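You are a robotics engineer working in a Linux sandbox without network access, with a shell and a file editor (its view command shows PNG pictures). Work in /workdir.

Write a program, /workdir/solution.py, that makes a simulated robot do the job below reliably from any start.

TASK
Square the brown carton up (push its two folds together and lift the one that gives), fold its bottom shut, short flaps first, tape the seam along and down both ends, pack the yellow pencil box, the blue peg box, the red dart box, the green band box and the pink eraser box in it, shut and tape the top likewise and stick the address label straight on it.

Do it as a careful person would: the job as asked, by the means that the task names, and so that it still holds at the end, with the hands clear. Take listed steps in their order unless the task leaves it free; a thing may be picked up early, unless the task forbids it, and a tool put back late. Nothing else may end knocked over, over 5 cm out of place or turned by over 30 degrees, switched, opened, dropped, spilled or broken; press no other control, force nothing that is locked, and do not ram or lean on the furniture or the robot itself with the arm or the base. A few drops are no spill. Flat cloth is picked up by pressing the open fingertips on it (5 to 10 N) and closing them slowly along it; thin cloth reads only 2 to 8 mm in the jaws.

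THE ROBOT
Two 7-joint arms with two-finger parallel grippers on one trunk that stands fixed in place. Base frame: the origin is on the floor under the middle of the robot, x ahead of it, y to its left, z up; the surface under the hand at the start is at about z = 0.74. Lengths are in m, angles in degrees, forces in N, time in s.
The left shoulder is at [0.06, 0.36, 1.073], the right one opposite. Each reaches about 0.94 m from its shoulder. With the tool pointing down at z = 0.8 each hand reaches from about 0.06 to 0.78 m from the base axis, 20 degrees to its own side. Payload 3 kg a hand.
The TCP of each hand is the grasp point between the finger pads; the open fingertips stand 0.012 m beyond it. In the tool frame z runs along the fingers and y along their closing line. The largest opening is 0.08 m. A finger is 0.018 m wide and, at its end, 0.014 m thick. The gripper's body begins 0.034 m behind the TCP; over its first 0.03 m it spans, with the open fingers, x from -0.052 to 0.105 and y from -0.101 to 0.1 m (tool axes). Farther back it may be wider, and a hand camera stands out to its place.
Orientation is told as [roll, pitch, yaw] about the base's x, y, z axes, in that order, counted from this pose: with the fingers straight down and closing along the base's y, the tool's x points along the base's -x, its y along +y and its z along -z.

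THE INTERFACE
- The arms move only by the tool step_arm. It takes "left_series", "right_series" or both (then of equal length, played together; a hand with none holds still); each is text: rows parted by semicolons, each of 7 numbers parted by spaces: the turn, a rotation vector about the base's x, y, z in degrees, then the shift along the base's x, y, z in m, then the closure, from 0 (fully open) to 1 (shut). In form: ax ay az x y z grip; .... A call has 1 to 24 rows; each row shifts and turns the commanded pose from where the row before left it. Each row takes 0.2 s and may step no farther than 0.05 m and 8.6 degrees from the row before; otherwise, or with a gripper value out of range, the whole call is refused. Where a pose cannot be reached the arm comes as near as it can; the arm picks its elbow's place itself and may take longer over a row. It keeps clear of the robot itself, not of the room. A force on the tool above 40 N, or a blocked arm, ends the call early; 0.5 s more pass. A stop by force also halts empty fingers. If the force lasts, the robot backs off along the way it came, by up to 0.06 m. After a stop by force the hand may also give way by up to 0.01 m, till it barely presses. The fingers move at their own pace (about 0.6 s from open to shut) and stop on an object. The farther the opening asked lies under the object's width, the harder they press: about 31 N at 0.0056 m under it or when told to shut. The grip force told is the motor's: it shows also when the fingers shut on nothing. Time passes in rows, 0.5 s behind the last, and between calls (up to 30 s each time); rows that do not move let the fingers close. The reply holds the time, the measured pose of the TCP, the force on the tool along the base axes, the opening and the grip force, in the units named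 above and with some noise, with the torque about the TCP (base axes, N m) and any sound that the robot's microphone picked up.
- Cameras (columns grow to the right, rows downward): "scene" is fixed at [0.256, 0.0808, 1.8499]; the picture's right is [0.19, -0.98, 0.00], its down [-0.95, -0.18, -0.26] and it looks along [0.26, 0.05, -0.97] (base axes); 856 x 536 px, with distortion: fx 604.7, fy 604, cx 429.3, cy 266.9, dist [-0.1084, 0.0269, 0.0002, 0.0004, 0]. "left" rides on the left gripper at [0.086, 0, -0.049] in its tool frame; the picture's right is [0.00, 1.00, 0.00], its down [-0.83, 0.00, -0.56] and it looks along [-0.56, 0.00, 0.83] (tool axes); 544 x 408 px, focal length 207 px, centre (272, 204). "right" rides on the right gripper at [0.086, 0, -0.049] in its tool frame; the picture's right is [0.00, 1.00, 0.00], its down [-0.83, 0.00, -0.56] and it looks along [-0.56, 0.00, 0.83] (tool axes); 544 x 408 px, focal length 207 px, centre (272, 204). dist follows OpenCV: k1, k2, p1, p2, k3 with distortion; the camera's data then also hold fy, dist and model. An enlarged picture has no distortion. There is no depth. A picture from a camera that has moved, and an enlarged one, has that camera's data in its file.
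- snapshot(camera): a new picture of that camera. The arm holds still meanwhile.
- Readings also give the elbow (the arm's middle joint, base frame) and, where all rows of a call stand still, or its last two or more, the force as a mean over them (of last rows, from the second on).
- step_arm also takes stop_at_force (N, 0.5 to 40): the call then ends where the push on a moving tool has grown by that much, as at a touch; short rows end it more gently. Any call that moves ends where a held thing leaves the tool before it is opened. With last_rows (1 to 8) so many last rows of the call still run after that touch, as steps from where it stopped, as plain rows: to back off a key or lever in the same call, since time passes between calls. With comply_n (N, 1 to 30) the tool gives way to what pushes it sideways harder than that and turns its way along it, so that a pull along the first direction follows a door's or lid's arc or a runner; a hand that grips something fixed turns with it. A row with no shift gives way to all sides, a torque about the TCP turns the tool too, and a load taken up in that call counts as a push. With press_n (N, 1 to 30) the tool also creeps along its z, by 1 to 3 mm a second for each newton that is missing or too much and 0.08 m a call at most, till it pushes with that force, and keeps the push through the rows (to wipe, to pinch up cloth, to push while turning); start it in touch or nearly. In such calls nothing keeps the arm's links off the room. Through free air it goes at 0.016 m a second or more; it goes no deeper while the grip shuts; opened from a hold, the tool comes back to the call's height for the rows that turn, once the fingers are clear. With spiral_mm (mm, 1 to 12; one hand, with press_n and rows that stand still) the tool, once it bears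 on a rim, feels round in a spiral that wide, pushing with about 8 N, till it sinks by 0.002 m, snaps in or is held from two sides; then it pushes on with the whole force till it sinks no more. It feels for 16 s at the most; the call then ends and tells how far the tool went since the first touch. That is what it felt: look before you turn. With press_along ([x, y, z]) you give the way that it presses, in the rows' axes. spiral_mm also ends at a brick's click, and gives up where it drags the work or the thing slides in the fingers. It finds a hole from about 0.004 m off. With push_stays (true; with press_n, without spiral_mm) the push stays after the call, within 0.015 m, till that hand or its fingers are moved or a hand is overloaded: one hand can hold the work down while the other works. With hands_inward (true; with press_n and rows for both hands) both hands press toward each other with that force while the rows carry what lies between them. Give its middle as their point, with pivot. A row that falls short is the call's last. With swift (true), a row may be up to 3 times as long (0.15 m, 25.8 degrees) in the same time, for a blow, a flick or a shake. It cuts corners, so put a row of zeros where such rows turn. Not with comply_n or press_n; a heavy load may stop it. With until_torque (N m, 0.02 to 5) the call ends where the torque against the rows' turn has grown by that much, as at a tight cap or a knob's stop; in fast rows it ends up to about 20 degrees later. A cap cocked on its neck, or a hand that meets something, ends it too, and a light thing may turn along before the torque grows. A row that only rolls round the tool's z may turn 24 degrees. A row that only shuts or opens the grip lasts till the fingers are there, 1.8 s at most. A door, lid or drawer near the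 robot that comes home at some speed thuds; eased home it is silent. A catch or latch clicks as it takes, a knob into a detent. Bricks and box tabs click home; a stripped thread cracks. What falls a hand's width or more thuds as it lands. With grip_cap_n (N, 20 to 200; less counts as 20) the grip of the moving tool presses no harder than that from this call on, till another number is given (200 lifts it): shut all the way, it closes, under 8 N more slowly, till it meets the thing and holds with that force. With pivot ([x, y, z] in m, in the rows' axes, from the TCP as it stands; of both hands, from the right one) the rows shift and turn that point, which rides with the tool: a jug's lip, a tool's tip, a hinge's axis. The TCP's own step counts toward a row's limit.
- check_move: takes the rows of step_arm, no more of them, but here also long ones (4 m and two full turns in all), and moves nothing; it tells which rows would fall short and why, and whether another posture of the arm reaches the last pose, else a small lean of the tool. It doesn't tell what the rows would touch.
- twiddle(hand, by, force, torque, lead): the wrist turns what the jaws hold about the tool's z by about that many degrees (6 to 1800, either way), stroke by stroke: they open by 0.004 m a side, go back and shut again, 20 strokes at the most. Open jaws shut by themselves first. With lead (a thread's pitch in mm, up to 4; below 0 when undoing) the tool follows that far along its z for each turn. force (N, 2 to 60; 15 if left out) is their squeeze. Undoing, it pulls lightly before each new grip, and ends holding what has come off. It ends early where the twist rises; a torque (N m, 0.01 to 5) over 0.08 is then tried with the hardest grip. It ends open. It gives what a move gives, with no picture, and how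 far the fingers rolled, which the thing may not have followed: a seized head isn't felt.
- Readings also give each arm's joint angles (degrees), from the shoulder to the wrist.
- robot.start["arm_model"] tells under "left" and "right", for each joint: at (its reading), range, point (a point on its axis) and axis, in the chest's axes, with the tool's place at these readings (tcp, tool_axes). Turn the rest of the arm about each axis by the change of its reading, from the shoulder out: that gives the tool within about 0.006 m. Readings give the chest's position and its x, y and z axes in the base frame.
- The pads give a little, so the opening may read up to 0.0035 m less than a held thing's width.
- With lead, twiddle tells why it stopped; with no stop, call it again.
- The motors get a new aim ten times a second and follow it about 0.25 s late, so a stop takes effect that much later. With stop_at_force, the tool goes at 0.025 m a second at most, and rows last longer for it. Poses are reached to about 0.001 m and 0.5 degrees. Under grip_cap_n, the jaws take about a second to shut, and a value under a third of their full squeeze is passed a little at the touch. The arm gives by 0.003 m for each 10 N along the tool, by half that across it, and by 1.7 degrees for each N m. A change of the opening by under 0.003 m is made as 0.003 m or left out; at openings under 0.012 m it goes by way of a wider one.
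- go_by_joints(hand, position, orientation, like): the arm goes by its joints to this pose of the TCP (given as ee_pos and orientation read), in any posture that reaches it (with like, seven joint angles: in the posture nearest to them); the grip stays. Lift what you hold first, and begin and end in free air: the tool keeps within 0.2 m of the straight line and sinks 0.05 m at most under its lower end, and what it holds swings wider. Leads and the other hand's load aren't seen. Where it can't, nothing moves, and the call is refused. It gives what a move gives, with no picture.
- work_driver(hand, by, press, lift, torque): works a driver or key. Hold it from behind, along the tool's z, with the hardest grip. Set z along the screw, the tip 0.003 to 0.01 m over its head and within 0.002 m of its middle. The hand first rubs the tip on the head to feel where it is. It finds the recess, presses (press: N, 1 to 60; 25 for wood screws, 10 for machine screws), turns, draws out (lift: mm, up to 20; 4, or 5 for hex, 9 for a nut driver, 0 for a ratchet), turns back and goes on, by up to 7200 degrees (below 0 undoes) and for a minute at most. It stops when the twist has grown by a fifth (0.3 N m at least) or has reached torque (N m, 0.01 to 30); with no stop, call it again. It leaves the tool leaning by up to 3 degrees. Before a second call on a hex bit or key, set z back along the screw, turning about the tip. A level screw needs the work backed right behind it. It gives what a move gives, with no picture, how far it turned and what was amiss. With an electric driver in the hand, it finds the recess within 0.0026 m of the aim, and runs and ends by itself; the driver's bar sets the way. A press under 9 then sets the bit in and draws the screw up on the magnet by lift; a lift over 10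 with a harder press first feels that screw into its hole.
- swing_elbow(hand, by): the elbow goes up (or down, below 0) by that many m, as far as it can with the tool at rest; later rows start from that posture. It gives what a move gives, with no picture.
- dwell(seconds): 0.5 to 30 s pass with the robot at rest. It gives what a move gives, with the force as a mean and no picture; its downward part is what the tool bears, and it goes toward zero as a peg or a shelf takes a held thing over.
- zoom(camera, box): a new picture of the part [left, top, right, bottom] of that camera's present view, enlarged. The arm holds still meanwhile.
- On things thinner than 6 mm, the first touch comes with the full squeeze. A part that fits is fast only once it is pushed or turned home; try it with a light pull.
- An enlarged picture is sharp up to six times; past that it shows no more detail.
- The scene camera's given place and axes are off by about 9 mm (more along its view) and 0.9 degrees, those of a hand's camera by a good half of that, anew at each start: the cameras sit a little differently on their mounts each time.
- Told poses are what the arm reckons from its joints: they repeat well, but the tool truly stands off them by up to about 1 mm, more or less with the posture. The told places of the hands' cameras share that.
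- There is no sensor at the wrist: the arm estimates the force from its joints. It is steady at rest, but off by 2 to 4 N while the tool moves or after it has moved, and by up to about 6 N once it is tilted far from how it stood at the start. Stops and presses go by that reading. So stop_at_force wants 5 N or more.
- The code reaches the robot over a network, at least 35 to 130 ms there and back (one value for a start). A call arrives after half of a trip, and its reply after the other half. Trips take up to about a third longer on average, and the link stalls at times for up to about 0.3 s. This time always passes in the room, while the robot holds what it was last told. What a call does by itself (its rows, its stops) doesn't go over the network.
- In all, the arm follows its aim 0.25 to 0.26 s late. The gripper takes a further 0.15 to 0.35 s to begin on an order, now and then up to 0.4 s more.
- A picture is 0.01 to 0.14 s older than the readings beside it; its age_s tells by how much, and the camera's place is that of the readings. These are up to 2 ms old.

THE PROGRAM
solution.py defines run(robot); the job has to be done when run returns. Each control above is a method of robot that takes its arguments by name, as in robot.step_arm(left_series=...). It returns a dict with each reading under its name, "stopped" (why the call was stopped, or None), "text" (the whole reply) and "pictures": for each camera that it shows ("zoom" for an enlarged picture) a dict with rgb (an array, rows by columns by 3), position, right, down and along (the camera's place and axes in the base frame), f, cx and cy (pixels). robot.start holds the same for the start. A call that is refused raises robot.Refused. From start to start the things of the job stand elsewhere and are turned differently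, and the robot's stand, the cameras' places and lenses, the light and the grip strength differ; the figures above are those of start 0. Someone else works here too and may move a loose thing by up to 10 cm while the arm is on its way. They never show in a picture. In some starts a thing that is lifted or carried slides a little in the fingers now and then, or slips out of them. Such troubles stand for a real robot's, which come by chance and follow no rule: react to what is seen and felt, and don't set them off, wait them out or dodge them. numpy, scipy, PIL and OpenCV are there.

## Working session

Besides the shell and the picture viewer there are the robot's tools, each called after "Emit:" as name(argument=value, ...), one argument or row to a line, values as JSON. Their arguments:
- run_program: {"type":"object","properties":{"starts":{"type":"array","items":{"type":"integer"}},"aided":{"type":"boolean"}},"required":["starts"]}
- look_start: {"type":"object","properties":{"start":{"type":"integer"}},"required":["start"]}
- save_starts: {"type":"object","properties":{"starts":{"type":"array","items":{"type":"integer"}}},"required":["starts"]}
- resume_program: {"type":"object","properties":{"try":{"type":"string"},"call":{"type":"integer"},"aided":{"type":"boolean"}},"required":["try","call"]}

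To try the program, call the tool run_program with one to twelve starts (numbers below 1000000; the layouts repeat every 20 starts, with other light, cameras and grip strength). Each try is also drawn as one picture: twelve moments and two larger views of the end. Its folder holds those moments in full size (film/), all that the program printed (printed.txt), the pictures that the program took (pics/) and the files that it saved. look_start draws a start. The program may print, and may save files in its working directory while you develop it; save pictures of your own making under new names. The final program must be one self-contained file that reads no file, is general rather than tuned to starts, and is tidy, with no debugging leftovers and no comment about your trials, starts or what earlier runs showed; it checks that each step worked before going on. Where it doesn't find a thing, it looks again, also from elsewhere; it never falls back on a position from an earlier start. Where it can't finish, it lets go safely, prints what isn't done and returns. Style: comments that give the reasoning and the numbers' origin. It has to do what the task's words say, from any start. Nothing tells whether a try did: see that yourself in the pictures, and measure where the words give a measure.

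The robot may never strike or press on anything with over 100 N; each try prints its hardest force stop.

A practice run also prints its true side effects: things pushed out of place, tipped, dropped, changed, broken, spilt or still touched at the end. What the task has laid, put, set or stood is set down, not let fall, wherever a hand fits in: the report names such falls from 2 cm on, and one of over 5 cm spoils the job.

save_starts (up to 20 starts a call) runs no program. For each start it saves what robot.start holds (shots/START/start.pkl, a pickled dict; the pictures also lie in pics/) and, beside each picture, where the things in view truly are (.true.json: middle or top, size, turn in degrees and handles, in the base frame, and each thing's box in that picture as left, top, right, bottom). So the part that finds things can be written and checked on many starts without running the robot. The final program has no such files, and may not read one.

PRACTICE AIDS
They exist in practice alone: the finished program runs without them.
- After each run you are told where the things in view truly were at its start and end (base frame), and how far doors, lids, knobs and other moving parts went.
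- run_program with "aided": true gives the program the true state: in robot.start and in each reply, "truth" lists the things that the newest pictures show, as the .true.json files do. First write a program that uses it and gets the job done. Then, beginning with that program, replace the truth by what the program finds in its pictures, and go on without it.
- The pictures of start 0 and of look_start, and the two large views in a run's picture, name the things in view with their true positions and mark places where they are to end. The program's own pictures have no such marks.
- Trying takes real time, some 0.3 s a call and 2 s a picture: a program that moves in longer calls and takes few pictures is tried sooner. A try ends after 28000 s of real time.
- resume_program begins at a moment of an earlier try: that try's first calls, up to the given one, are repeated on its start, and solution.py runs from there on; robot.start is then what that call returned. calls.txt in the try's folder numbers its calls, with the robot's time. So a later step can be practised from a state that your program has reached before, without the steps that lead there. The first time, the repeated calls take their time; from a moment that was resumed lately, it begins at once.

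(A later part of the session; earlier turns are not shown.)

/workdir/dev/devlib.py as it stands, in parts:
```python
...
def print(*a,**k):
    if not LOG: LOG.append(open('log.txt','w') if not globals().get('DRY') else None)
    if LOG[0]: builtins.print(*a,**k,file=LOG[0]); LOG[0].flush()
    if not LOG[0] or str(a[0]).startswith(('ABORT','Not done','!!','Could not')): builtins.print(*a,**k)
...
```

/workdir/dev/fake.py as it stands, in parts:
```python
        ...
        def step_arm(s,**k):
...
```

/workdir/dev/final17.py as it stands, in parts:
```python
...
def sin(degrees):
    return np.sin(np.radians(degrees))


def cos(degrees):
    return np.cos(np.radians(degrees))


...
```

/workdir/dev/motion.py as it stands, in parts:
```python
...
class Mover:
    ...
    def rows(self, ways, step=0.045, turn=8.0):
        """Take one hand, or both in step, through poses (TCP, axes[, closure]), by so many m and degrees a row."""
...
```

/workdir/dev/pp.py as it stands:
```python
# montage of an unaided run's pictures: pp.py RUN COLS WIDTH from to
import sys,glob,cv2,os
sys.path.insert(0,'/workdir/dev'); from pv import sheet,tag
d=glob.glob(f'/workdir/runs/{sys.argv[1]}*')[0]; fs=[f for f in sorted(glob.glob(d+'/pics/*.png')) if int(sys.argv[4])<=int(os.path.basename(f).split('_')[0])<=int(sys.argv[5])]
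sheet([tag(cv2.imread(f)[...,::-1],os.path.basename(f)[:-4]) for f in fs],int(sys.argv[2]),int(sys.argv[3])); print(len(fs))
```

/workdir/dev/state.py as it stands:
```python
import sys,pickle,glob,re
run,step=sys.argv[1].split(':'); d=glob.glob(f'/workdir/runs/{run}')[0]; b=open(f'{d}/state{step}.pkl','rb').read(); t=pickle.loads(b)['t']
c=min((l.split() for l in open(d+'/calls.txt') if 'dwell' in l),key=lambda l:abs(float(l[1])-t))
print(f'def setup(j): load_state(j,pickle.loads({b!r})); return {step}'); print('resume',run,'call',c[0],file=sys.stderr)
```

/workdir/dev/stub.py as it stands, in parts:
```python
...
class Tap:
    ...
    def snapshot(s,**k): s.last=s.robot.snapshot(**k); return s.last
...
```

View /workdir/pics/m1.png

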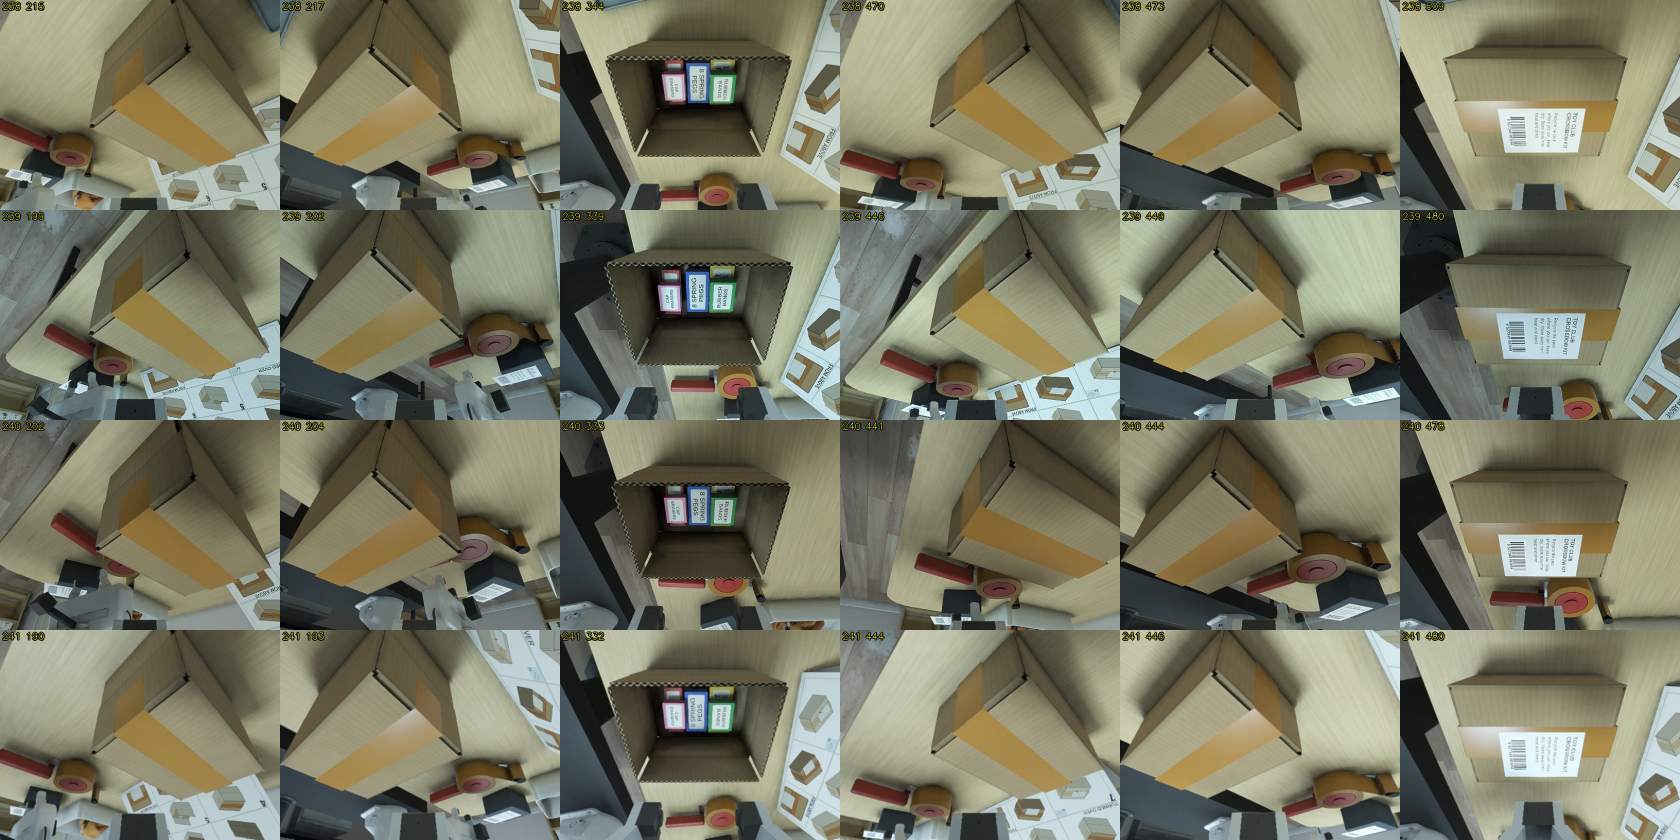

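View /workdir/pics/m2.png

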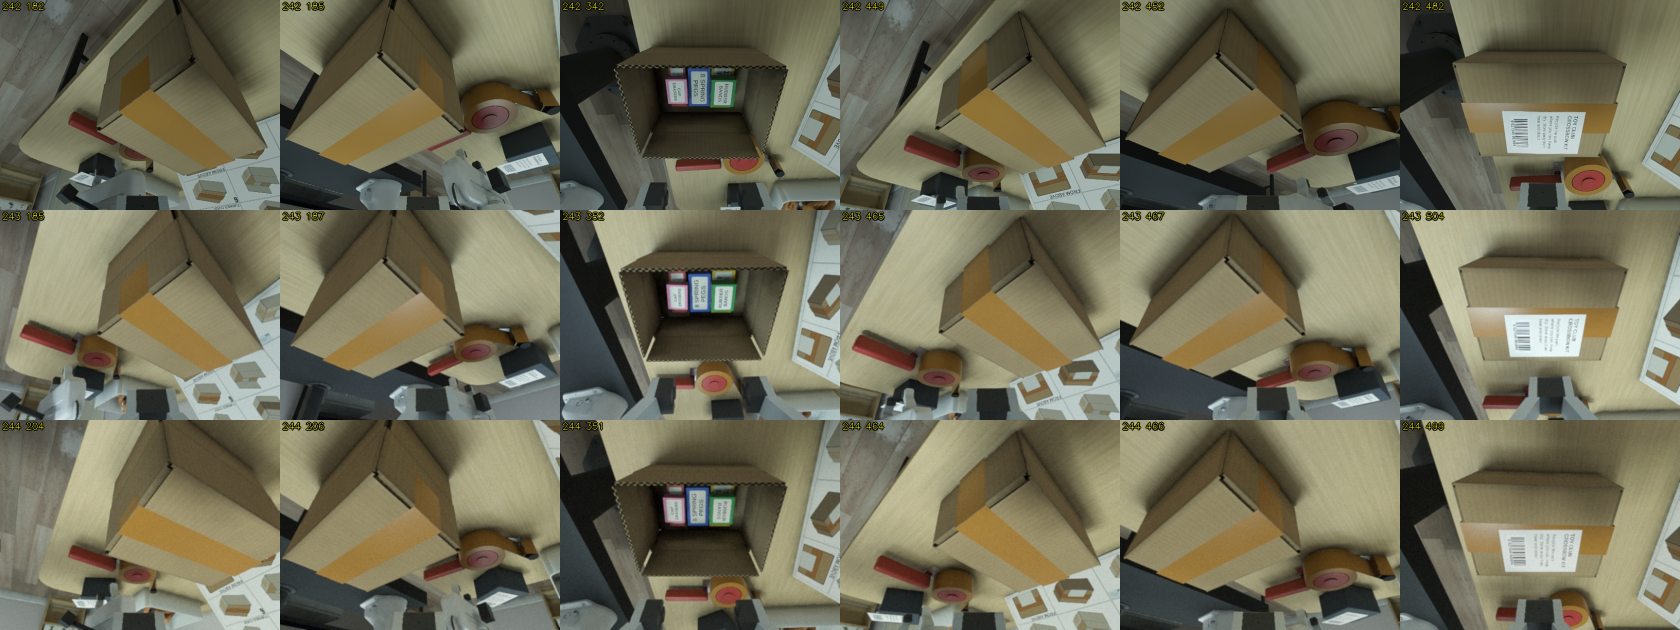

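View /workdir/pics/m3.png

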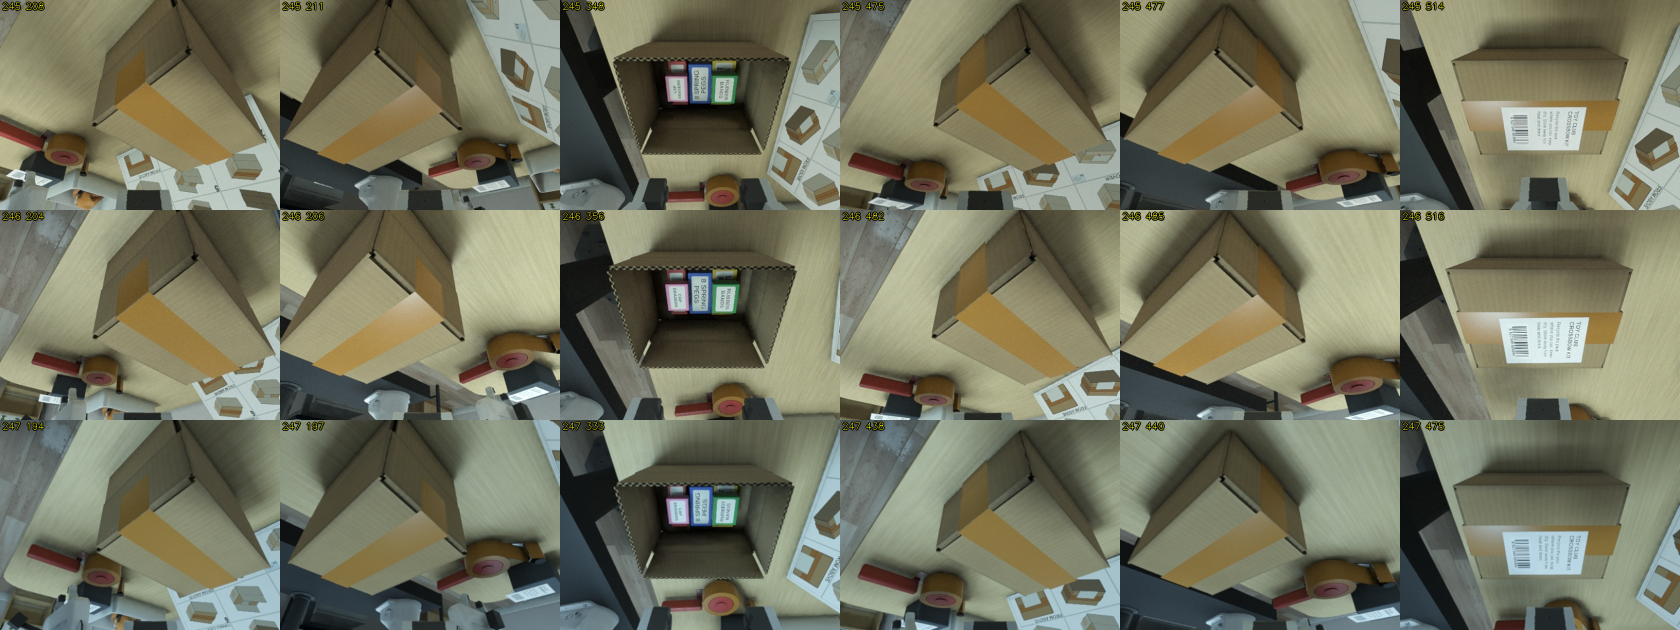

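```bash
cd /workdir && python3 dev/pp.py 142_start238 4 420 69 97; sed -n 20,42p runs/141_start236/calls.txt | tr '\n' ';'; echo; sed -n 20,42p runs/141_start237/calls.txt | tr '\n' ';'; cat dev/probe.py; cat dev/mk.sh
```

```text
4
20 57.5 s go_by_joints;21 61.0 s go_by_joints;22 62.0 s go_by_joints;23 63.0 s step_arm;24 64.2 s step_arm;25 66.6 s step_arm;26 67.6 s step_arm;27 71.2 s go_by_joints;28 74.8 s go_by_joints;29 74.8 s zoom;30 78.2 s go_by_joints;31 81.2 s go_by_joints;32 82.7 s step_arm;33 83.5 s step_arm;34 84.5 s step_arm;35 85.7 s step_arm;36 87.5 s step_arm;37 89.5 s step_arm;38 94.5 s step_arm;39 96.1 s step_arm;40 99.3 s step_arm;41 101.7 s step_arm;42 103.5 s step_arm;
20 57.0 s zoom;21 59.1 s go_by_joints;22 62.5 s go_by_joints;23 65.9 s go_by_joints;24 66.9 s go_by_joints;25 67.9 s step_arm;26 69.0 s step_arm;27 71.4 s step_arm;28 72.3 s step_arm;29 75.9 s go_by_joints;30 79.4 s go_by_joints;31 79.5 s zoom;32 82.9 s go_by_joints;33 85.8 s go_by_joints;34 86.9 s step_arm;35 87.7 s step_arm;36 88.7 s step_arm;37 89.8 s step_arm;38 91.6 s step_arm;39 93.5 s step_arm;40 98.9 s step_arm;41 99.6 s step_arm;42 102.8 s step_arm;import numpy as np
def run(robot):
    s=robot.start
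    print([ (k,s.get(k)) for k in ('time','left_ee_pos','left_ft_force','left_width')])
    r=robot.snapshot(camera='left')
    for t in r.get('truth',[]):
        if 'carton' in t['name'] and ('bottom' in t['name'] or 'inside' in t['name']): print(t['name'],t.get('centre'),t.get('top'),t.get('now'),t.get('yaw'))
#!/bin/bash
# development build: stdin may override things (LAST, def setup(job) -> index of first step); STATE=run:step resumes from a saved state
cd /workdir; { cat dev/core.py dev/motion.py dev/things.py dev/vision.py dev/devlib.py dev/stub.py dev/job.py; echo; echo 'Eyes=TrueEyes; LAST=99; TRIES=5
def setup(j): return 0'
if [ -n "$STATE" ]; then python3 dev/state.py $STATE; fi
cat -; cat <<'F'
def run(robot):
    j=Job(robot); j.eyes.job=j; k=setup(j)
    for i,(name,step) in enumerate(j.steps()):
        if i<k or i>LAST: continue
        j.now=name; t=robot.dwell(seconds=.5)['time']; print('##',i,name,f"t={t:.0f}")
        if not globals().get('DRY'): pickle.dump(dump_state(j,t),open(f'state{i}.pkl','wb'))
        if not j.carry_out(name,step,TRIES): print('ABORT'); return
F
} > solution.py
```

View /workdir/pics/m.png

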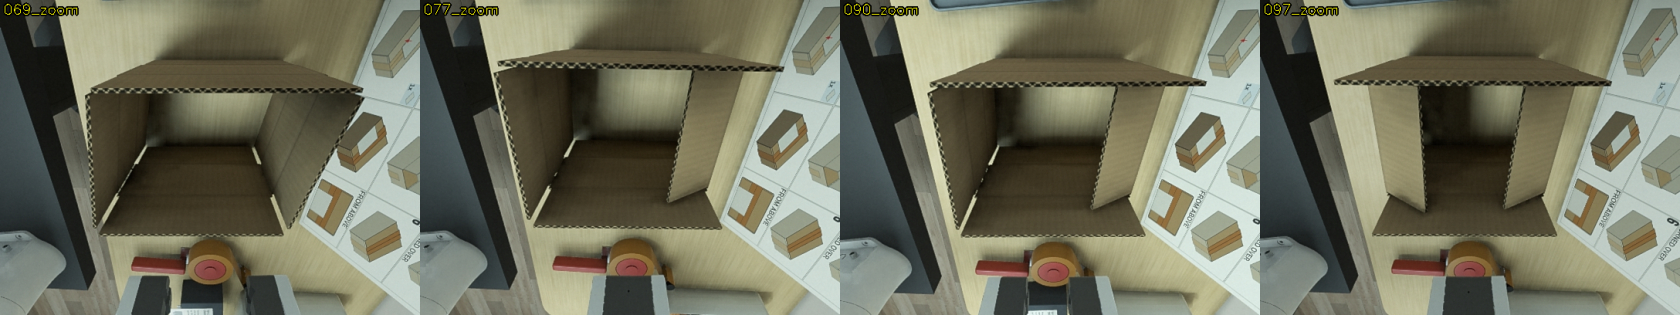

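```bash
cd /workdir && cmp solution.py dev/final17.py && cat > solution.py <<'E'
import numpy as np
def run(robot):
    s=robot.start
    print([ (k,s.get(k)) for k in ('time','left_ee_pos','left_orientation','left_ft_force','left_width')])
    r=robot.snapshot(camera='left')
    r2=robot.snapshot(camera='scene')
    seen=set()
    for t in r.get('truth',[])+r2.get('truth',[]):
        if 'carton' in t['name'] and t['name'] not in seen:
            seen.add(t['name']); print({k:v for k,v in t.items() if k not in ('box','handles','boxes')})
E
sed -n 1,98p dev/things.py
```

```text
# ---------------------------------------------------------------- the things of the job
# Sizes are those of this carton, these boxes, this gun and this label, in m.

LONG, SHORT, CARD, FLAP = 0.2, 0.14, 0.0035, 0.07  # walls from crease to crease, thickness, flaps
SHORT_CREASE, LONG_CREASE = 0.042, 0.0455  # the flaps' creases, from the middle of the walls
SLIT = 0.003  # the flaps end so far short of their walls' folds
RIM = LONG_CREASE + FLAP  # from there to the edge of an unfolded flap
LID = LONG_CREASE + CARD  # and to the face of a shut end
# Length, width, height; the hue and least depth of its colour; its place in the carton, along the seam toward the robot.
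BOXES = {
    "yellow pencil box": ((0.094, 0.046, 0.020), (84, 0.6), -0.045),
    "blue peg box": ((0.080, 0.044, 0.032), (-132, 0.4), 0.003),
    "red dart box": ((0.090, 0.034, 0.022), (5, 0.4), 0.048),
    "green band box": ((0.054, 0.046, 0.034), (150, 0.3), -0.043),
    "pink eraser box": ((0.050, 0.040, 0.026), (-28, 0.2), 0.045),
}
TRAY_RIM = TABLE + 0.012
LABEL_LENGTH, LABEL_WIDTH = 0.114, 0.076
FEEDER_WIDTH, FEEDER_TOP, FEEDER_SETBACK = 0.12, TABLE + 0.075, 0.026  # its middle lies behind the label's
# The gun is told from its roller: along the handle toward the head, across it toward the roll.
GUN_GRIP = (-0.174, 0.034)  # as near to its middle of mass as the handle goes
GUN_TINT = (9, 0.4, 21)  # hue, least depth and spread of its red, which reaches halfway to the tape's orange
GUN_HANDLE = 0.022  # its thickness between the jaws
GUN_MIDDLE = TABLE + 0.028  # height of the handle's middle where it lies on its side
GUN_BALLS = [(0, 0, 0.03), (-0.04, 0.02, 0.03), (-0.104, 0.059, 0.058), (-0.23, 0.034, 0.02), (-0.275, 0.034, 0.02)]
# Its red parts, told from the grip: the rounded handle with its bracket, and the face of the hub.
GUN_RED = [np.r_[[(x, 0.0115 * cos(a), 0.0115 * sin(a)) for x in (-0.116, 0.016) for a in range(0, 360, 30)],
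                 grid((0.003, 0.016), (-0.008, 0.008), (-0.024,))],
           np.array([vec(0.0724, 0.027, 0.026) + 0.036 * heading(a) for a in range(0, 360, 15)])]
# The wrist leans toward the head by 8 degrees, which keeps its joints off their ends while taping.
GUN_IN_HAND = (rot(Y, -8) @ vec(GUN_GRIP[0], -GUN_GRIP[1], 0), rot(Y, -8))  # roller and axes, in tool axes
FLAT, LYING, STANDING = "flat", "lying", "standing"


class Carton:
    """The carton: flat or lying on a short wall, with the end in work toward the robot, or standing with it up.

    u points to that end, s along the long walls (when it stands, toward the robot), n across them (then
    to the right), and m along the short walls, skew degrees off n. flaps[end, side] holds the folds:
    end 0 is the one in work, and the sides are those toward s, -s, n and -n.
    """

    def __init__(self, x, y, yaw, skew, stance, flaps=np.zeros((2, 4))):
        self.x, self.y, self.yaw, self.skew, self.stance = x, y, yaw, skew, stance
        self.flaps = np.array(flaps, float)
        self.depth = LID - CARD / 2 if self.flaps[1].min() > 80 else RIM  # to the other end
        front = -heading(yaw)
        right = vec(-front[1], front[0], 0)
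        if stance == STANDING:
            self.u, self.s, self.n, height = Z, front, right, self.depth
        elif stance == LYING:
            self.u, self.s, self.n = front, right * sin(skew) - Z * cos(skew), right * cos(skew) + Z * sin(skew)
            height = CARD + LONG / 2 * cos(skew)
        else:
            self.u, self.s, self.n, height = front, right, Z, CARD + SHORT / 2 * cos(skew)
        self.m = self.n * cos(skew) + self.s * sin(skew)
        self.centre = vec(x, y, TABLE + height)
        self.axes = np.c_[self.s, self.n, self.u]
        self.top = self.centre + self.u * LID

    def but(self, **changes):
        return Carton(**{**{k: getattr(self, k) for k in ("x", "y", "yaw", "skew", "stance", "flaps")}, **changes})

    def is_near(self, other, distance, degrees):
        return self.stance == other.stance and np.linalg.norm(self.centre - other.centre) < distance \
            and abs(wrap(self.yaw - other.yaw, 180)) < degrees

    def folded(self, sides, degrees):
        flaps = self.flaps.copy()
        flaps[0, sides] = degrees
        return self.but(flaps=flaps)

    def wall(self, side):
        """Middle of a wall's inner face, the way along it, its inward normal, its length and its flaps' crease."""
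        k = 1 - 2 * (side % 2)
        if side < 2:
            outward = self.s * cos(self.skew) - self.n * sin(self.skew)
            return self.centre + k * self.s * LONG / 2, self.m, -k * outward, SHORT, SHORT_CREASE
        return self.centre + k * self.m * SHORT / 2, self.s, -k * self.n, LONG, LONG_CREASE

    def corners(self):
        reach = LID if self.flaps[0].min() > 80 else RIM
        box = grid((-LONG / 2 - CARD, LONG / 2 + CARD), (-SHORT / 2 - CARD, SHORT / 2 + CARD), (-self.depth, reach))
        return self.centre + box @ np.array([self.s, self.m, self.u])

    def slabs(self):
        """Walls and flaps, each as a corner and the three edges from there."""
        slabs = []
        for side in range(4):
            middle, way, inward, length, crease = self.wall(side)
            slabs.append((middle - way * length / 2 - self.u * crease, way * length, self.u * 2 * crease, -inward * CARD))
            length -= 2 * SLIT
            for end, a in zip((self.u, -self.u), self.flaps[:, side]):
                slabs.append((middle - way * length / 2 + end * crease, way * length,
                              (end * cos(a) + inward * sin(a)) * FLAP, (end * sin(a) - inward * cos(a)) * CARD))
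        return np.array(slabs)
```

Emit:
resume_program(
  try="142_start238",
  call=64,
  aided=true,
)

```text
start 238: the program ran to its end; ended at 151 s after 2 calls; force stops 0; side effects: none; picture: runs/143_start238/film.png
truly, at the start (base frame, m): brown carton middle [0.463, -0.007, 0.742], turned -121.0 degrees; yellow pencil box middle [0.343, 0.403, 0.754], turned 8.0 degrees; brown carton inside top [0.429, 0.013, 0.813], turned -121.0 degrees; blue peg box middle [0.352, 0.318, 0.76], turned 8.0 degrees; red dart box middle [0.366, 0.235, 0.755], turned 8.0 degrees; green band box middle [0.456, 0.383, 0.761], turned 8.0 degrees; pink eraser box middle [0.469, 0.283, 0.757], turned 8.0 degrees; address label middle [0.469, -0.472, 0.815], turned -83.0 degrees; brown carton back wall middle [0.392, -0.127, 0.751], turned to 178.0 degrees (shut 90.0, open 0.0); brown carton back bottom flap middle [0.322, -0.085, 0.751], turned to 0.0 degrees (shut 90.0, open 0.0); brown carton left wall middle [0.479, 0.019, 0.748], turned to 2.0 degrees (shut 90.0, open 0.0); brown carton front bottom flap middle [0.393, 0.035, 0.742], turned to 0.0 degrees (shut 90.0, open 0.0); brown carton left bottom flap middle [0.412, 0.059, 0.748], turned to 0.0 degrees (shut 90.0, open 0.0); brown carton back top flap middle [0.462, -0.169, 0.751], turned to 0.0 degrees (shut 90.0, open 0.0); brown carton front top flap middle [0.533, -0.048, 0.742], turned to 0.0 degrees (shut 90.0, open 0.0); brown carton left top flap middle [0.545, -0.021, 0.748], turned to 0.0 degrees (shut 90.0, open 0.0)
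truly, at the end (base frame, m): brown carton middle [0.47, 0.132, 0.856], turned -176.0 degrees; brown carton inside top [0.475, 0.06, 0.896], turned -176.0 degrees; red dart box middle [0.366, 0.235, 0.755], turned 8.0 degrees; green band box middle [0.456, 0.383, 0.761], turned 8.0 degrees; pink eraser box middle [0.469, 0.283, 0.757], turned 8.0 degrees; address label middle [0.469, -0.472, 0.815], turned -83.0 degrees; brown carton right bottom flap middle [0.37, 0.053, 0.934], turned to 0.0 degrees (shut 90.0, open 0.0); brown carton right wall middle [0.37, 0.053, 0.856], turned to 86.9 degrees (shut 90.0, open 0.0); brown carton front bottom flap middle [0.47, 0.132, 0.938], turned to -1.1 degrees (shut 90.0, open 0.0); brown carton back bottom flap middle [0.473, -0.012, 0.938], turned to -0.7 degrees (shut 90.0, open 0.0); brown carton back wall middle [0.473, -0.012, 0.856], turned to 93.1 degrees (shut 90.0, open 0.0); brown carton left bottom flap middle [0.544, 0.066, 0.919], turned to 54.8 degrees (shut 90.0, open 0.0); brown carton right top flap middle [0.37, 0.053, 0.779], turned to 0.8 degrees (shut 90.0, open 0.0); brown carton left wall middle [0.573, 0.067, 0.856], turned to 86.9 degrees (shut 90.0, open 0.0); brown carton front top flap middle [0.47, 0.131, 0.775], turned to 1.3 degrees (shut 90.0, open 0.0); brown carton back top flap middle [0.473, -0.012, 0.775], turned to 0.6 degrees (shut 90.0, open 0.0)
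truly, parts that move: brown carton back wall turns from 90 (shut) to 0 (open) degrees: 178 at the start, 45 to 178 on the way, 93.1 at the end; brown carton back bottom flap turns from 90 (shut) to 0 (open) degrees: 0 at the start, -0.7 to 0 on the way, -0.7 at the end; brown carton left wall turns from 90 (shut) to 0 (open) degrees: 2 at the start, 2 to 135 on the way, 86.9 at the end; brown carton front bottom flap turns from 90 (shut) to 0 (open) degrees: 0 at the start, -1.2 to 0.1 on the way, -1.1 at the end; brown carton left bottom flap turns from 90 (shut) to 0 (open) degrees: 0 at the start, 0 to 109.2 on the way, 54.8 at the end; brown carton back top flap turns from 90 (shut) to 0 (open) degrees: 0 at the start, 0 to 0.6 on the way, 0.6 at the end; brown carton front top flap turns from 90 (shut) to 0 (open) degrees: 0 at the start, 0 to 2.6 on the way, 1.3 at the end; brown carton left top flap turns from 90 (shut) to 0 (open) degrees: 0 at the start, 0 to 0 on the way, 0 at the end
[('time', 151.2), ('left_ee_pos', [0.3654, 0.0663, 0.9897]), ('left_orientation', [0.0, 0.0, -86.0]), ('left_ft_force', [-2.1, -0.6, 0.8]), ('left_width', 0.0)]
{'name': 'brown carton', 'centre': [0.47, 0.132, 0.856], 'size': [0.2, 0.091, 0.004], 'yaw': -176.0, 'tilt': 90, 'foot_top_z': [0.811, 0.902]}
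{'name': 'brown carton inside', 'top': [0.475, 0.06, 0.896], 'size': [0.188, 0.128], 'yaw': -176.0}
{'name': 'brown carton right bottom flap', 'centre': [0.37, 0.053, 0.934], 'moves': 'turns', 'axis': [-0.01, 1.0, 0.0], 'pivot': [0.37, 0.053, 0.898], 'now': 0.0, 'shut_open': [90.0, 0.0]}
{'name': 'brown carton right wall', 'centre': [0.37, 0.053, 0.856], 'moves': 'turns', 'axis': [0.0, 0.0, 1.0], 'pivot': [0.371, 0.123, 0.856], 'now': 86.9, 'shut_open': [90.0, 0.0]}
{'name': 'brown carton front bottom flap', 'centre': [0.47, 0.132, 0.938], 'moves': 'turns', 'axis': [1.0, 0.07, 0.0], 'pivot': [0.47, 0.132, 0.902], 'now': -1.1, 'shut_open': [90.0, 0.0]}
{'name': 'brown carton back bottom flap', 'centre': [0.473, -0.012, 0.938], 'moves': 'turns', 'axis': [-1.0, -0.07, 0.0], 'pivot': [0.473, -0.012, 0.902], 'now': -0.7, 'shut_open': [90.0, 0.0]}
{'name': 'brown carton back wall', 'centre': [0.473, -0.012, 0.856], 'moves': 'turns', 'axis': [0.0, 0.0, 1.0], 'pivot': [0.373, -0.017, 0.856], 'now': 93.1, 'shut_open': [90.0, 0.0]}
{'name': 'brown carton left bottom flap', 'centre': [0.544, 0.066, 0.919], 'moves': 'turns', 'axis': [0.01, -1.0, 0.0], 'pivot': [0.573, 0.067, 0.898], 'now': 54.8, 'shut_open': [90.0, 0.0]}
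{'name': 'brown carton right top flap', 'centre': [0.37, 0.053, 0.779], 'moves': 'turns', 'axis': [0.01, -1.0, 0.0], 'pivot': [0.37, 0.053, 0.815], 'now': 0.8, 'shut_open': [90.0, 0.0]}
{'name': 'brown carton left wall', 'centre': [0.573, 0.067, 0.856], 'moves': 'turns', 'axis': [0.0, 0.0, 1.0], 'pivot': [0.572, -0.003, 0.856], 'now': 86.9, 'shut_open': [90.0, 0.0]}
{'name': 'brown carton front top flap', 'centre': [0.47, 0.131, 0.775], 'moves': 'turns', 'axis': [-1.0, -0.07, 0.0], 'pivot': [0.47, 0.132, 0.811], 'now': 1.3, 'shut_open': [90.0, 0.0]}
```

Emit:
resume_program(
  try="142_start238",
  call=65,
  aided=true,
)

```text
start 238: the program ran to its end; ended at 153 s after 2 calls; force stops 1, the hardest at 40 N; side effects: kit carton right bottom is still touched; picture: runs/144_start238/film.png
truly, at the start (base frame, m): brown carton middle [0.463, -0.007, 0.742], turned -121.0 degrees; yellow pencil box middle [0.343, 0.403, 0.754], turned 8.0 degrees; brown carton inside top [0.429, 0.013, 0.813], turned -121.0 degrees; blue peg box middle [0.352, 0.318, 0.76], turned 8.0 degrees; red dart box middle [0.366, 0.235, 0.755], turned 8.0 degrees; green band box middle [0.456, 0.383, 0.761], turned 8.0 degrees; pink eraser box middle [0.469, 0.283, 0.757], turned 8.0 degrees; address label middle [0.469, -0.472, 0.815], turned -83.0 degrees; brown carton back wall middle [0.392, -0.127, 0.751], turned to 178.0 degrees (shut 90.0, open 0.0); brown carton back bottom flap middle [0.322, -0.085, 0.751], turned to 0.0 degrees (shut 90.0, open 0.0); brown carton left wall middle [0.479, 0.019, 0.748], turned to 2.0 degrees (shut 90.0, open 0.0); brown carton front bottom flap middle [0.393, 0.035, 0.742], turned to 0.0 degrees (shut 90.0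, open 0.0); brown carton left bottom flap middle [0.412, 0.059, 0.748], turned to 0.0 degrees (shut 90.0, open 0.0); brown carton back top flap middle [0.462, -0.169, 0.751], turned to 0.0 degrees (shut 90.0, open 0.0); brown carton front top flap middle [0.533, -0.048, 0.742], turned to 0.0 degrees (shut 90.0, open 0.0); brown carton left top flap middle [0.545, -0.021, 0.748], turned to 0.0 degrees (shut 90.0, open 0.0)
truly, at the end (base frame, m): brown carton middle [0.48, 0.131, 0.856], turned -176.0 degrees; brown carton inside top [0.484, 0.059, 0.896], turned -176.0 degrees; green band box middle [0.456, 0.383, 0.761], turned 8.0 degrees; pink eraser box middle [0.469, 0.283, 0.757], turned 8.0 degrees; address label middle [0.469, -0.472, 0.815], turned -83.0 degrees; brown carton right bottom flap middle [0.381, 0.052, 0.934], turned to 5.3 degrees (shut 90.0, open 0.0); brown carton right wall middle [0.378, 0.052, 0.856], turned to 86.0 degrees (shut 90.0, open 0.0); brown carton front bottom flap middle [0.479, 0.132, 0.938], turned to -1.1 degrees (shut 90.0, open 0.0); brown carton back bottom flap middle [0.479, -0.013, 0.938], turned to -0.7 degrees (shut 90.0, open 0.0); brown carton back wall middle [0.479, -0.013, 0.856], turned to 94.0 degrees (shut 90.0, open 0.0); brown carton left bottom flap middle [0.552, 0.066, 0.919], turned to 54.7 degrees (shut 90.0, open 0.0); brown carton right top flap middle [0.378, 0.052, 0.779], turned to 0.8 degrees (shut 90.0, open 0.0); brown carton front top flap middle [0.48, 0.131, 0.775], turned to 0.4 degrees (shut 90.0, open 0.0); brown carton left wall middle [0.581, 0.066, 0.856], turned to 86.0 degrees (shut 90.0, open 0.0); brown carton back top flap middle [0.479, -0.012, 0.775], turned to 1.5 degrees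 (shut 90.0, open 0.0); brown carton left top flap middle [0.581, 0.066, 0.779], turned to 0.0 degrees (shut 90.0, open 0.0)
truly, parts that move: brown carton back wall turns from 90 (shut) to 0 (open) degrees: 178 at the start, 93.1 to 178 on the way, 94 at the end; brown carton back bottom flap turns from 90 (shut) to 0 (open) degrees: 0 at the start, -0.7 to 0 on the way, -0.7 at the end; brown carton left wall turns from 90 (shut) to 0 (open) degrees: 2 at the start, 2 to 86.9 on the way, 86 at the end; brown carton front bottom flap turns from 90 (shut) to 0 (open) degrees: 0 at the start, -1.1 to 0 on the way, -1.1 at the end; brown carton left bottom flap turns from 90 (shut) to 0 (open) degrees: 0 at the start, 0 to 54.8 on the way, 54.7 at the end; brown carton back top flap turns from 90 (shut) to 0 (open) degrees: 0 at the start, 0 to 1.5 on the way, 1.5 at the end; brown carton front top flap turns from 90 (shut) to 0 (open) degrees: 0 at the start, 0 to 1.3 on the way, 0.4 at the end; brown carton left top flap turns from 90 (shut) to 0 (open) degrees: 0 at the start, 0 to 0 on the way, 0 at the end
[('time', 152.5), ('left_ee_pos', [0.3759, 0.0657, 0.9803]), ('left_orientation', [0.2, -0.1, -86.0]), ('left_ft_force', [-3.9, 0.2, 5.3]), ('left_width', 0.0099)]
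{'name': 'brown carton', 'centre': [0.48, 0.131, 0.856], 'size': [0.2, 0.091, 0.004], 'yaw': -176.0, 'tilt': 90, 'foot_top_z': [0.811, 0.902]}
{'name': 'brown carton inside', 'top': [0.484, 0.059, 0.896], 'size': [0.188, 0.128], 'yaw': -176.0}
{'name': 'brown carton right bottom flap', 'centre': [0.383, 0.053, 0.934], 'moves': 'turns', 'axis': [0.0, 1.0, 0.0], 'pivot': [0.378, 0.053, 0.898], 'now': 7.8, 'shut_open': [90.0, 0.0]}
{'name': 'brown carton right wall', 'centre': [0.378, 0.052, 0.856], 'moves': 'turns', 'axis': [0.0, 0.0, 1.0], 'pivot': [0.38, 0.123, 0.856], 'now': 86.0, 'shut_open': [90.0, 0.0]}
{'name': 'brown carton front bottom flap', 'centre': [0.479, 0.132, 0.938], 'moves': 'turns', 'axis': [1.0, 0.07, 0.0], 'pivot': [0.48, 0.131, 0.902], 'now': -1.1, 'shut_open': [90.0, 0.0]}
{'name': 'brown carton back bottom flap', 'centre': [0.479, -0.013, 0.938], 'moves': 'turns', 'axis': [-1.0, -0.07, 0.0], 'pivot': [0.479, -0.013, 0.902], 'now': -0.7, 'shut_open': [90.0, 0.0]}
{'name': 'brown carton back wall', 'centre': [0.479, -0.013, 0.856], 'moves': 'turns', 'axis': [0.0, 0.0, 1.0], 'pivot': [0.38, -0.017, 0.856], 'now': 94.0, 'shut_open': [90.0, 0.0]}
{'name': 'brown carton left bottom flap', 'centre': [0.552, 0.066, 0.919], 'moves': 'turns', 'axis': [0.0, -1.0, 0.0], 'pivot': [0.581, 0.066, 0.898], 'now': 54.7, 'shut_open': [90.0, 0.0]}
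{'name': 'brown carton right top flap', 'centre': [0.378, 0.053, 0.779], 'moves': 'turns', 'axis': [0.0, -1.0, 0.0], 'pivot': [0.378, 0.053, 0.815], 'now': 0.8, 'shut_open': [90.0, 0.0]}
{'name': 'brown carton front top flap', 'centre': [0.48, 0.131, 0.775], 'moves': 'turns', 'axis': [-1.0, -0.07, 0.0], 'pivot': [0.48, 0.131, 0.811], 'now': 0.5, 'shut_open': [90.0, 0.0]}
{'name': 'brown carton left wall', 'centre': [0.581, 0.066, 0.856], 'moves': 'turns', 'axis': [0.0, 0.0, 1.0], 'pivot': [0.579, -0.004, 0.856], 'now': 86.0, 'shut_open': [90.0, 0.0]}
{'name': 'brown carton back top flap', 'centre': [0.479, -0.012, 0.775], 'moves': 'turns', 'axis': [1.0, 0.07, 0.0], 'pivot': [0.479, -0.013, 0.811], 'now': 1.4, 'shut_open': [90.0, 0.0]}
{'name': 'brown carton left top flap', 'centre': [0.581, 0.066, 0.779], 'moves': 'turns', 'axis': [0.0, 1.0, 0.0], 'pivot': [0.581, 0.066, 0.815], 'now': 0.0, 'shut_open': [90.0, 0.0]}
```

```bash
cd /workdir && cat > solution.py <<'E'
import numpy as np
s_,c_=lambda a:np.sin(np.radians(a)),lambda a:np.cos(np.radians(a))
def at(a):
    r=.07-min(.002,.0012*c_(a)/max(s_(a),.01))
    return np.array([r*s_(a)-.0035*c_(a),0,r*c_(a)+.0035*s_(a)])
def run(robot):
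    p=at(0)+[0,0,.012]
    for a in (0,4,8,12,16,22,28,40):
        d=at(a)-p; p=at(a)
        r=robot.step_arm(left_series=f"0 0 0 {d[0]:.5f} 0 {d[2]:.5f} 1")
        T={t['name']:t for t in robot.snapshot(camera='scene').get('truth',[])+robot.snapshot(camera='left').get('truth',[])}
        f=T.get('brown carton right bottom flap',{})
        print(a,r['left_ee_pos'],r['left_ft_force'],r['left_width'],r['stopped'],f.get('pivot'),f.get('now'))
        if r['stopped']: break
E
```

```text
(no output)
```

Emit:
resume_program(
  try="142_start238",
  call=64,
  aided=true,
)

```text
start 238: the program ran to its end; ended at 158 s after 24 calls; force stops 0; side effects: kit carton right bottom is still touched; picture: runs/145_start238/film.png
truly, at the start (base frame, m): brown carton middle [0.463, -0.007, 0.742], turned -121.0 degrees; yellow pencil box middle [0.343, 0.403, 0.754], turned 8.0 degrees; brown carton inside top [0.429, 0.013, 0.813], turned -121.0 degrees; blue peg box middle [0.352, 0.318, 0.76], turned 8.0 degrees; red dart box middle [0.366, 0.235, 0.755], turned 8.0 degrees; green band box middle [0.456, 0.383, 0.761], turned 8.0 degrees; pink eraser box middle [0.469, 0.283, 0.757], turned 8.0 degrees; address label middle [0.469, -0.472, 0.815], turned -83.0 degrees; brown carton back wall middle [0.392, -0.127, 0.751], turned to 178.0 degrees (shut 90.0, open 0.0); brown carton back bottom flap middle [0.322, -0.085, 0.751], turned to 0.0 degrees (shut 90.0, open 0.0); brown carton left wall middle [0.479, 0.019, 0.748], turned to 2.0 degrees (shut 90.0, open 0.0); brown carton front bottom flap middle [0.393, 0.035, 0.742], turned to 0.0 degrees (shut 90.0, open 0.0); brown carton left bottom flap middle [0.412, 0.059, 0.748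], turned to 0.0 degrees (shut 90.0, open 0.0); brown carton back top flap middle [0.462, -0.169, 0.751], turned to 0.0 degrees (shut 90.0, open 0.0); brown carton front top flap middle [0.533, -0.048, 0.742], turned to 0.0 degrees (shut 90.0, open 0.0); brown carton left top flap middle [0.545, -0.021, 0.748], turned to 0.0 degrees (shut 90.0, open 0.0)
truly, at the end (base frame, m): brown carton middle [0.474, 0.131, 0.856], turned -176.0 degrees; brown carton inside top [0.479, 0.059, 0.896], turned -176.0 degrees; address label middle [0.469, -0.472, 0.815], turned -83.0 degrees; brown carton right bottom flap middle [0.395, 0.052, 0.926], turned to 38.6 degrees (shut 90.0, open 0.0); brown carton front bottom flap middle [0.474, 0.132, 0.938], turned to -1.1 degrees (shut 90.0, open 0.0); brown carton back bottom flap middle [0.475, -0.013, 0.938], turned to -0.7 degrees (shut 90.0, open 0.0); brown carton left bottom flap middle [0.547, 0.066, 0.919], turned to 54.7 degrees (shut 90.0, open 0.0); brown carton back wall middle [0.475, -0.013, 0.856], turned to 93.7 degrees (shut 90.0, open 0.0); brown carton left wall middle [0.576, 0.066, 0.856], turned to 86.3 degrees (shut 90.0, open 0.0); brown carton front top flap middle [0.474, 0.131, 0.775], turned to 0.6 degrees (shut 90.0, open 0.0); brown carton back top flap middle [0.475, -0.012, 0.775], turned to 1.3 degrees (shut 90.0, open 0.0); brown carton left top flap middle [0.576, 0.066, 0.779], turned to 0.0 degrees (shut 90.0, open 0.0); label feeder middle [0.495, -0.469, 0.777], turned -83.0 degrees; red tape gun middle [0.468, -0.313, 0.769], turned -1.0 degrees; grey stock tray middle [0.401, 0.325, 0.746], turned 8.0 degrees; carton leaflet middle [0.79, 0.03, 0.873], turned -89.0 degrees
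truly, parts that move: brown carton back wall turns from 90 (shut) to 0 (open) degrees: 178 at the start, 93.1 to 178 on the way, 93.7 at the end; brown carton back bottom flap turns from 90 (shut) to 0 (open) degrees: 0 at the start, -0.7 to 0 on the way, -0.7 at the end; brown carton left wall turns from 90 (shut) to 0 (open) degrees: 2 at the start, 2 to 86.9 on the way, 86.3 at the end; brown carton front bottom flap turns from 90 (shut) to 0 (open) degrees: 0 at the start, -1.1 to 0 on the way, -1.1 at the end; brown carton left bottom flap turns from 90 (shut) to 0 (open) degrees: 0 at the start, 0 to 54.8 on the way, 54.7 at the end; brown carton back top flap turns from 90 (shut) to 0 (open) degrees: 0 at the start, 0 to 1.4 on the way, 1.3 at the end; brown carton front top flap turns from 90 (shut) to 0 (open) degrees: 0 at the start, 0 to 1.3 on the way, 0.6 at the end; brown carton left top flap turns from 90 (shut) to 0 (open) degrees: 0 at the start, 0 to 0 on the way, 0 at the end
0 [0.3654, 0.0661, 0.9814] [-2.8, 0.7, 9.4] 0.0 None [0.37, 0.053, 0.898] 0.4
4 [0.3704, 0.0657, 0.9814] [-5.3, 0.1, 9.8] 0.0 None [0.37, 0.052, 0.898] 4.5
8 [0.3744, 0.0657, 0.98] [-3.8, -2.1, 8.0] 0.0 None [0.373, 0.052, 0.898] 5.8
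12 [0.3786, 0.0658, 0.9796] [-5.3, -0.6, 7.1] 0.0 None [0.373, 0.052, 0.898] 9.3
16 [0.3839, 0.0655, 0.9787] [-5.8, 0.0, 6.8] 0.0 None [0.373, 0.052, 0.898] 13.5
22 [0.3903, 0.0656, 0.9771] [-5.8, 0.0, 9.1] 0.0 None [0.373, 0.052, 0.898] 19.2
28 [0.3975, 0.0654, 0.9739] [-4.7, 0.3, 9.0] 0.0 None [0.373, 0.052, 0.898] 25.7
40 [0.4105, 0.066, 0.966] [-5.1, 1.8, 6.8] 0.0 None [0.373, 0.052, 0.898] 38.6
```

```bash
cd /workdir && grep -n "def rows" -A62 dev/motion.py | head -120; cat > solution.py <<'E'
import numpy as np
s_,c_=lambda a:np.sin(np.radians(a)),lambda a:np.cos(np.radians(a))
def at(a):
    r=.07-min(.002,.0012*c_(a)/max(s_(a),.01))
    return np.array([r*s_(a)-.0035*c_(a),0,r*c_(a)+.0035*s_(a)])
def run(robot):
    p=at(0)+[0,0,.012]; rows=[]
    for a in (0,8,16,22,28,34,40):
        d=at(a)-p; p=at(a); rows.append(f"0 0 0 {d[0]:.5f} {d[0]*.01:.5f} {d[2]:.5f} 1")
    r=robot.step_arm(left_series=';'.join(rows))
    T={t['name']:t for t in robot.snapshot(camera='left').get('truth',[])}
    f=T.get('brown carton right bottom flap',{})
    print(a,r['left_ee_pos'],r['left_ft_force'],r['left_width'],r['stopped'],f.get('pivot'),f.get('now'))
E
```

```text
63:    def rows(self, ways, step=0.045, turn=8.0):
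64-        """Take one hand, or both in step, through poses (TCP, axes[, closure]), by so many m and degrees a row."""
65-        ways = {arm: [way] if isinstance(way, tuple) else way for arm, way in ways.items()}
66-        lines = {arm: [] for arm in ways}
67-        for i in range(len(next(iter(ways.values())))):
68-            legs = {arm: split(lines[arm][-1] if i else arm.pose, way[i], step, turn) for arm, way in ways.items()}
69-            n = max(leg[0] for leg in legs.values())
70-            for arm, way in ways.items():
71-                grip = way[i][2] if len(way[i]) > 2 else lines[arm][-1][2] if i else arm.grip
72-                lines[arm] += [(*legs[arm][1](k / n), grip) for k in range(1, n + 1)]
73-        self.audit(lines)  # DEV
74-        for first in range(0, len(next(iter(lines.values()))), 24):
75-            series = {}
76-            for arm, line in lines.items():
77-                text = []
78-                for p, R, arm.grip in line[first:first + 24]:
79-                    text.append(" ".join(f"{v:.6f}" for v in (*turn_between(arm.pose[1], R), *(p - arm.pose[0]), arm.grip)))
80-                    arm.pose = (p, R)
81-                series[arm.name + "_series"] = "; ".join(text)
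82-            self.check(self.read(self.robot.step_arm(**series))["stopped"], lines)
83-
84-    def line(self, arm, poses, **options):
85-        self.rows({arm: poses}, **options)
86-
87-    def shift(self, arm, by, **options):
88-        self.line(arm, (arm.pose[0] + by, arm.pose[1]), **options)
89-
90-    def jaws(self, arm, opening):
91-        """Set the opening (m) and wait for the fingers."""
92-        self.line(arm, (*arm.pose, max(0, 1 - opening / 0.08)))
93-        self.wait()
94-
95-    def off_leaflet(self, points):
96-        """Distance from the leaflet, a sheet of 0.297 m that leans back by 27 degrees."""
97-        x, z = points[..., 0], points[..., 2] - TABLE
98-        return np.maximum(cos(27) * (self.leaflet - x) + sin(27) * z, z - 0.297 * cos(27))
99-
100-    def room(self, arm, q, in_transit, against=None):
101-        """Clearance of postures, 1 being ample and 0 a touch or a joint at its end.
102-
103-        At work the hand is meant to be near things, so then only the arm is kept off them.
104-        against gives postures of the other arm, where it will not stay as it is.
105-        """
106-        centres, radii = arm.balls(q)
107-        x, y, z = np.moveaxis(centres, -1, 0)
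108-        free = self.off_leaflet(centres)
109-        free = np.minimum(free, z - TABLE - 0.08)  # the label feeder is the tallest of the low things
110-        free = np.minimum(free, x + 0.2)  # what stands behind the robot is never seen
111-        for low, high in self.blocks.values():
112-            free = np.minimum(free, np.linalg.norm(np.clip(centres, low, high) - centres, axis=-1))
113-        free = (free - radii)[..., :None if in_transit else ARM_BALLS].min(-1)
114-        own = np.linalg.norm(centres[..., ARM_BALLS - 4:, None, :] - centres[..., None, :SHOULDER_BALLS, :], axis=-1)
115-        own = (own - radii[ARM_BALLS - 4:, None] - radii[:SHOULDER_BALLS]).min((-1, -2))
116-        own = np.minimum(own, np.linalg.norm(centres[..., SHOULDER_BALLS + 1, :] - self.chest, axis=-1) - 0.22)  # elbow and trunk
117-        other = self.other(arm)
118-        apart = np.min([gap((centres, radii), other.balls(p)) for p in ([other.joints] if against is None else against)], 0)
119-        # Nearer than about 0.02 m to itself the robot swings an elbow away, on the left into the wall.
120-        return np.stack([joint_margin(q) / 20, (self.wall - (y + radii).max(-1)) / 0.025, free / 0.03,
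121-                         (own - 0.015) / 0.04, (apart - 0.02) / 0.04])
122-
123-    def is_clear(self, arm, postures, berth):
124-        """Whether the straight way in joint space through postures keeps berth (m) off things. Its ends may be nearer."""
125-        if min(map(joint_margin, postures[1:])) < 2:
```

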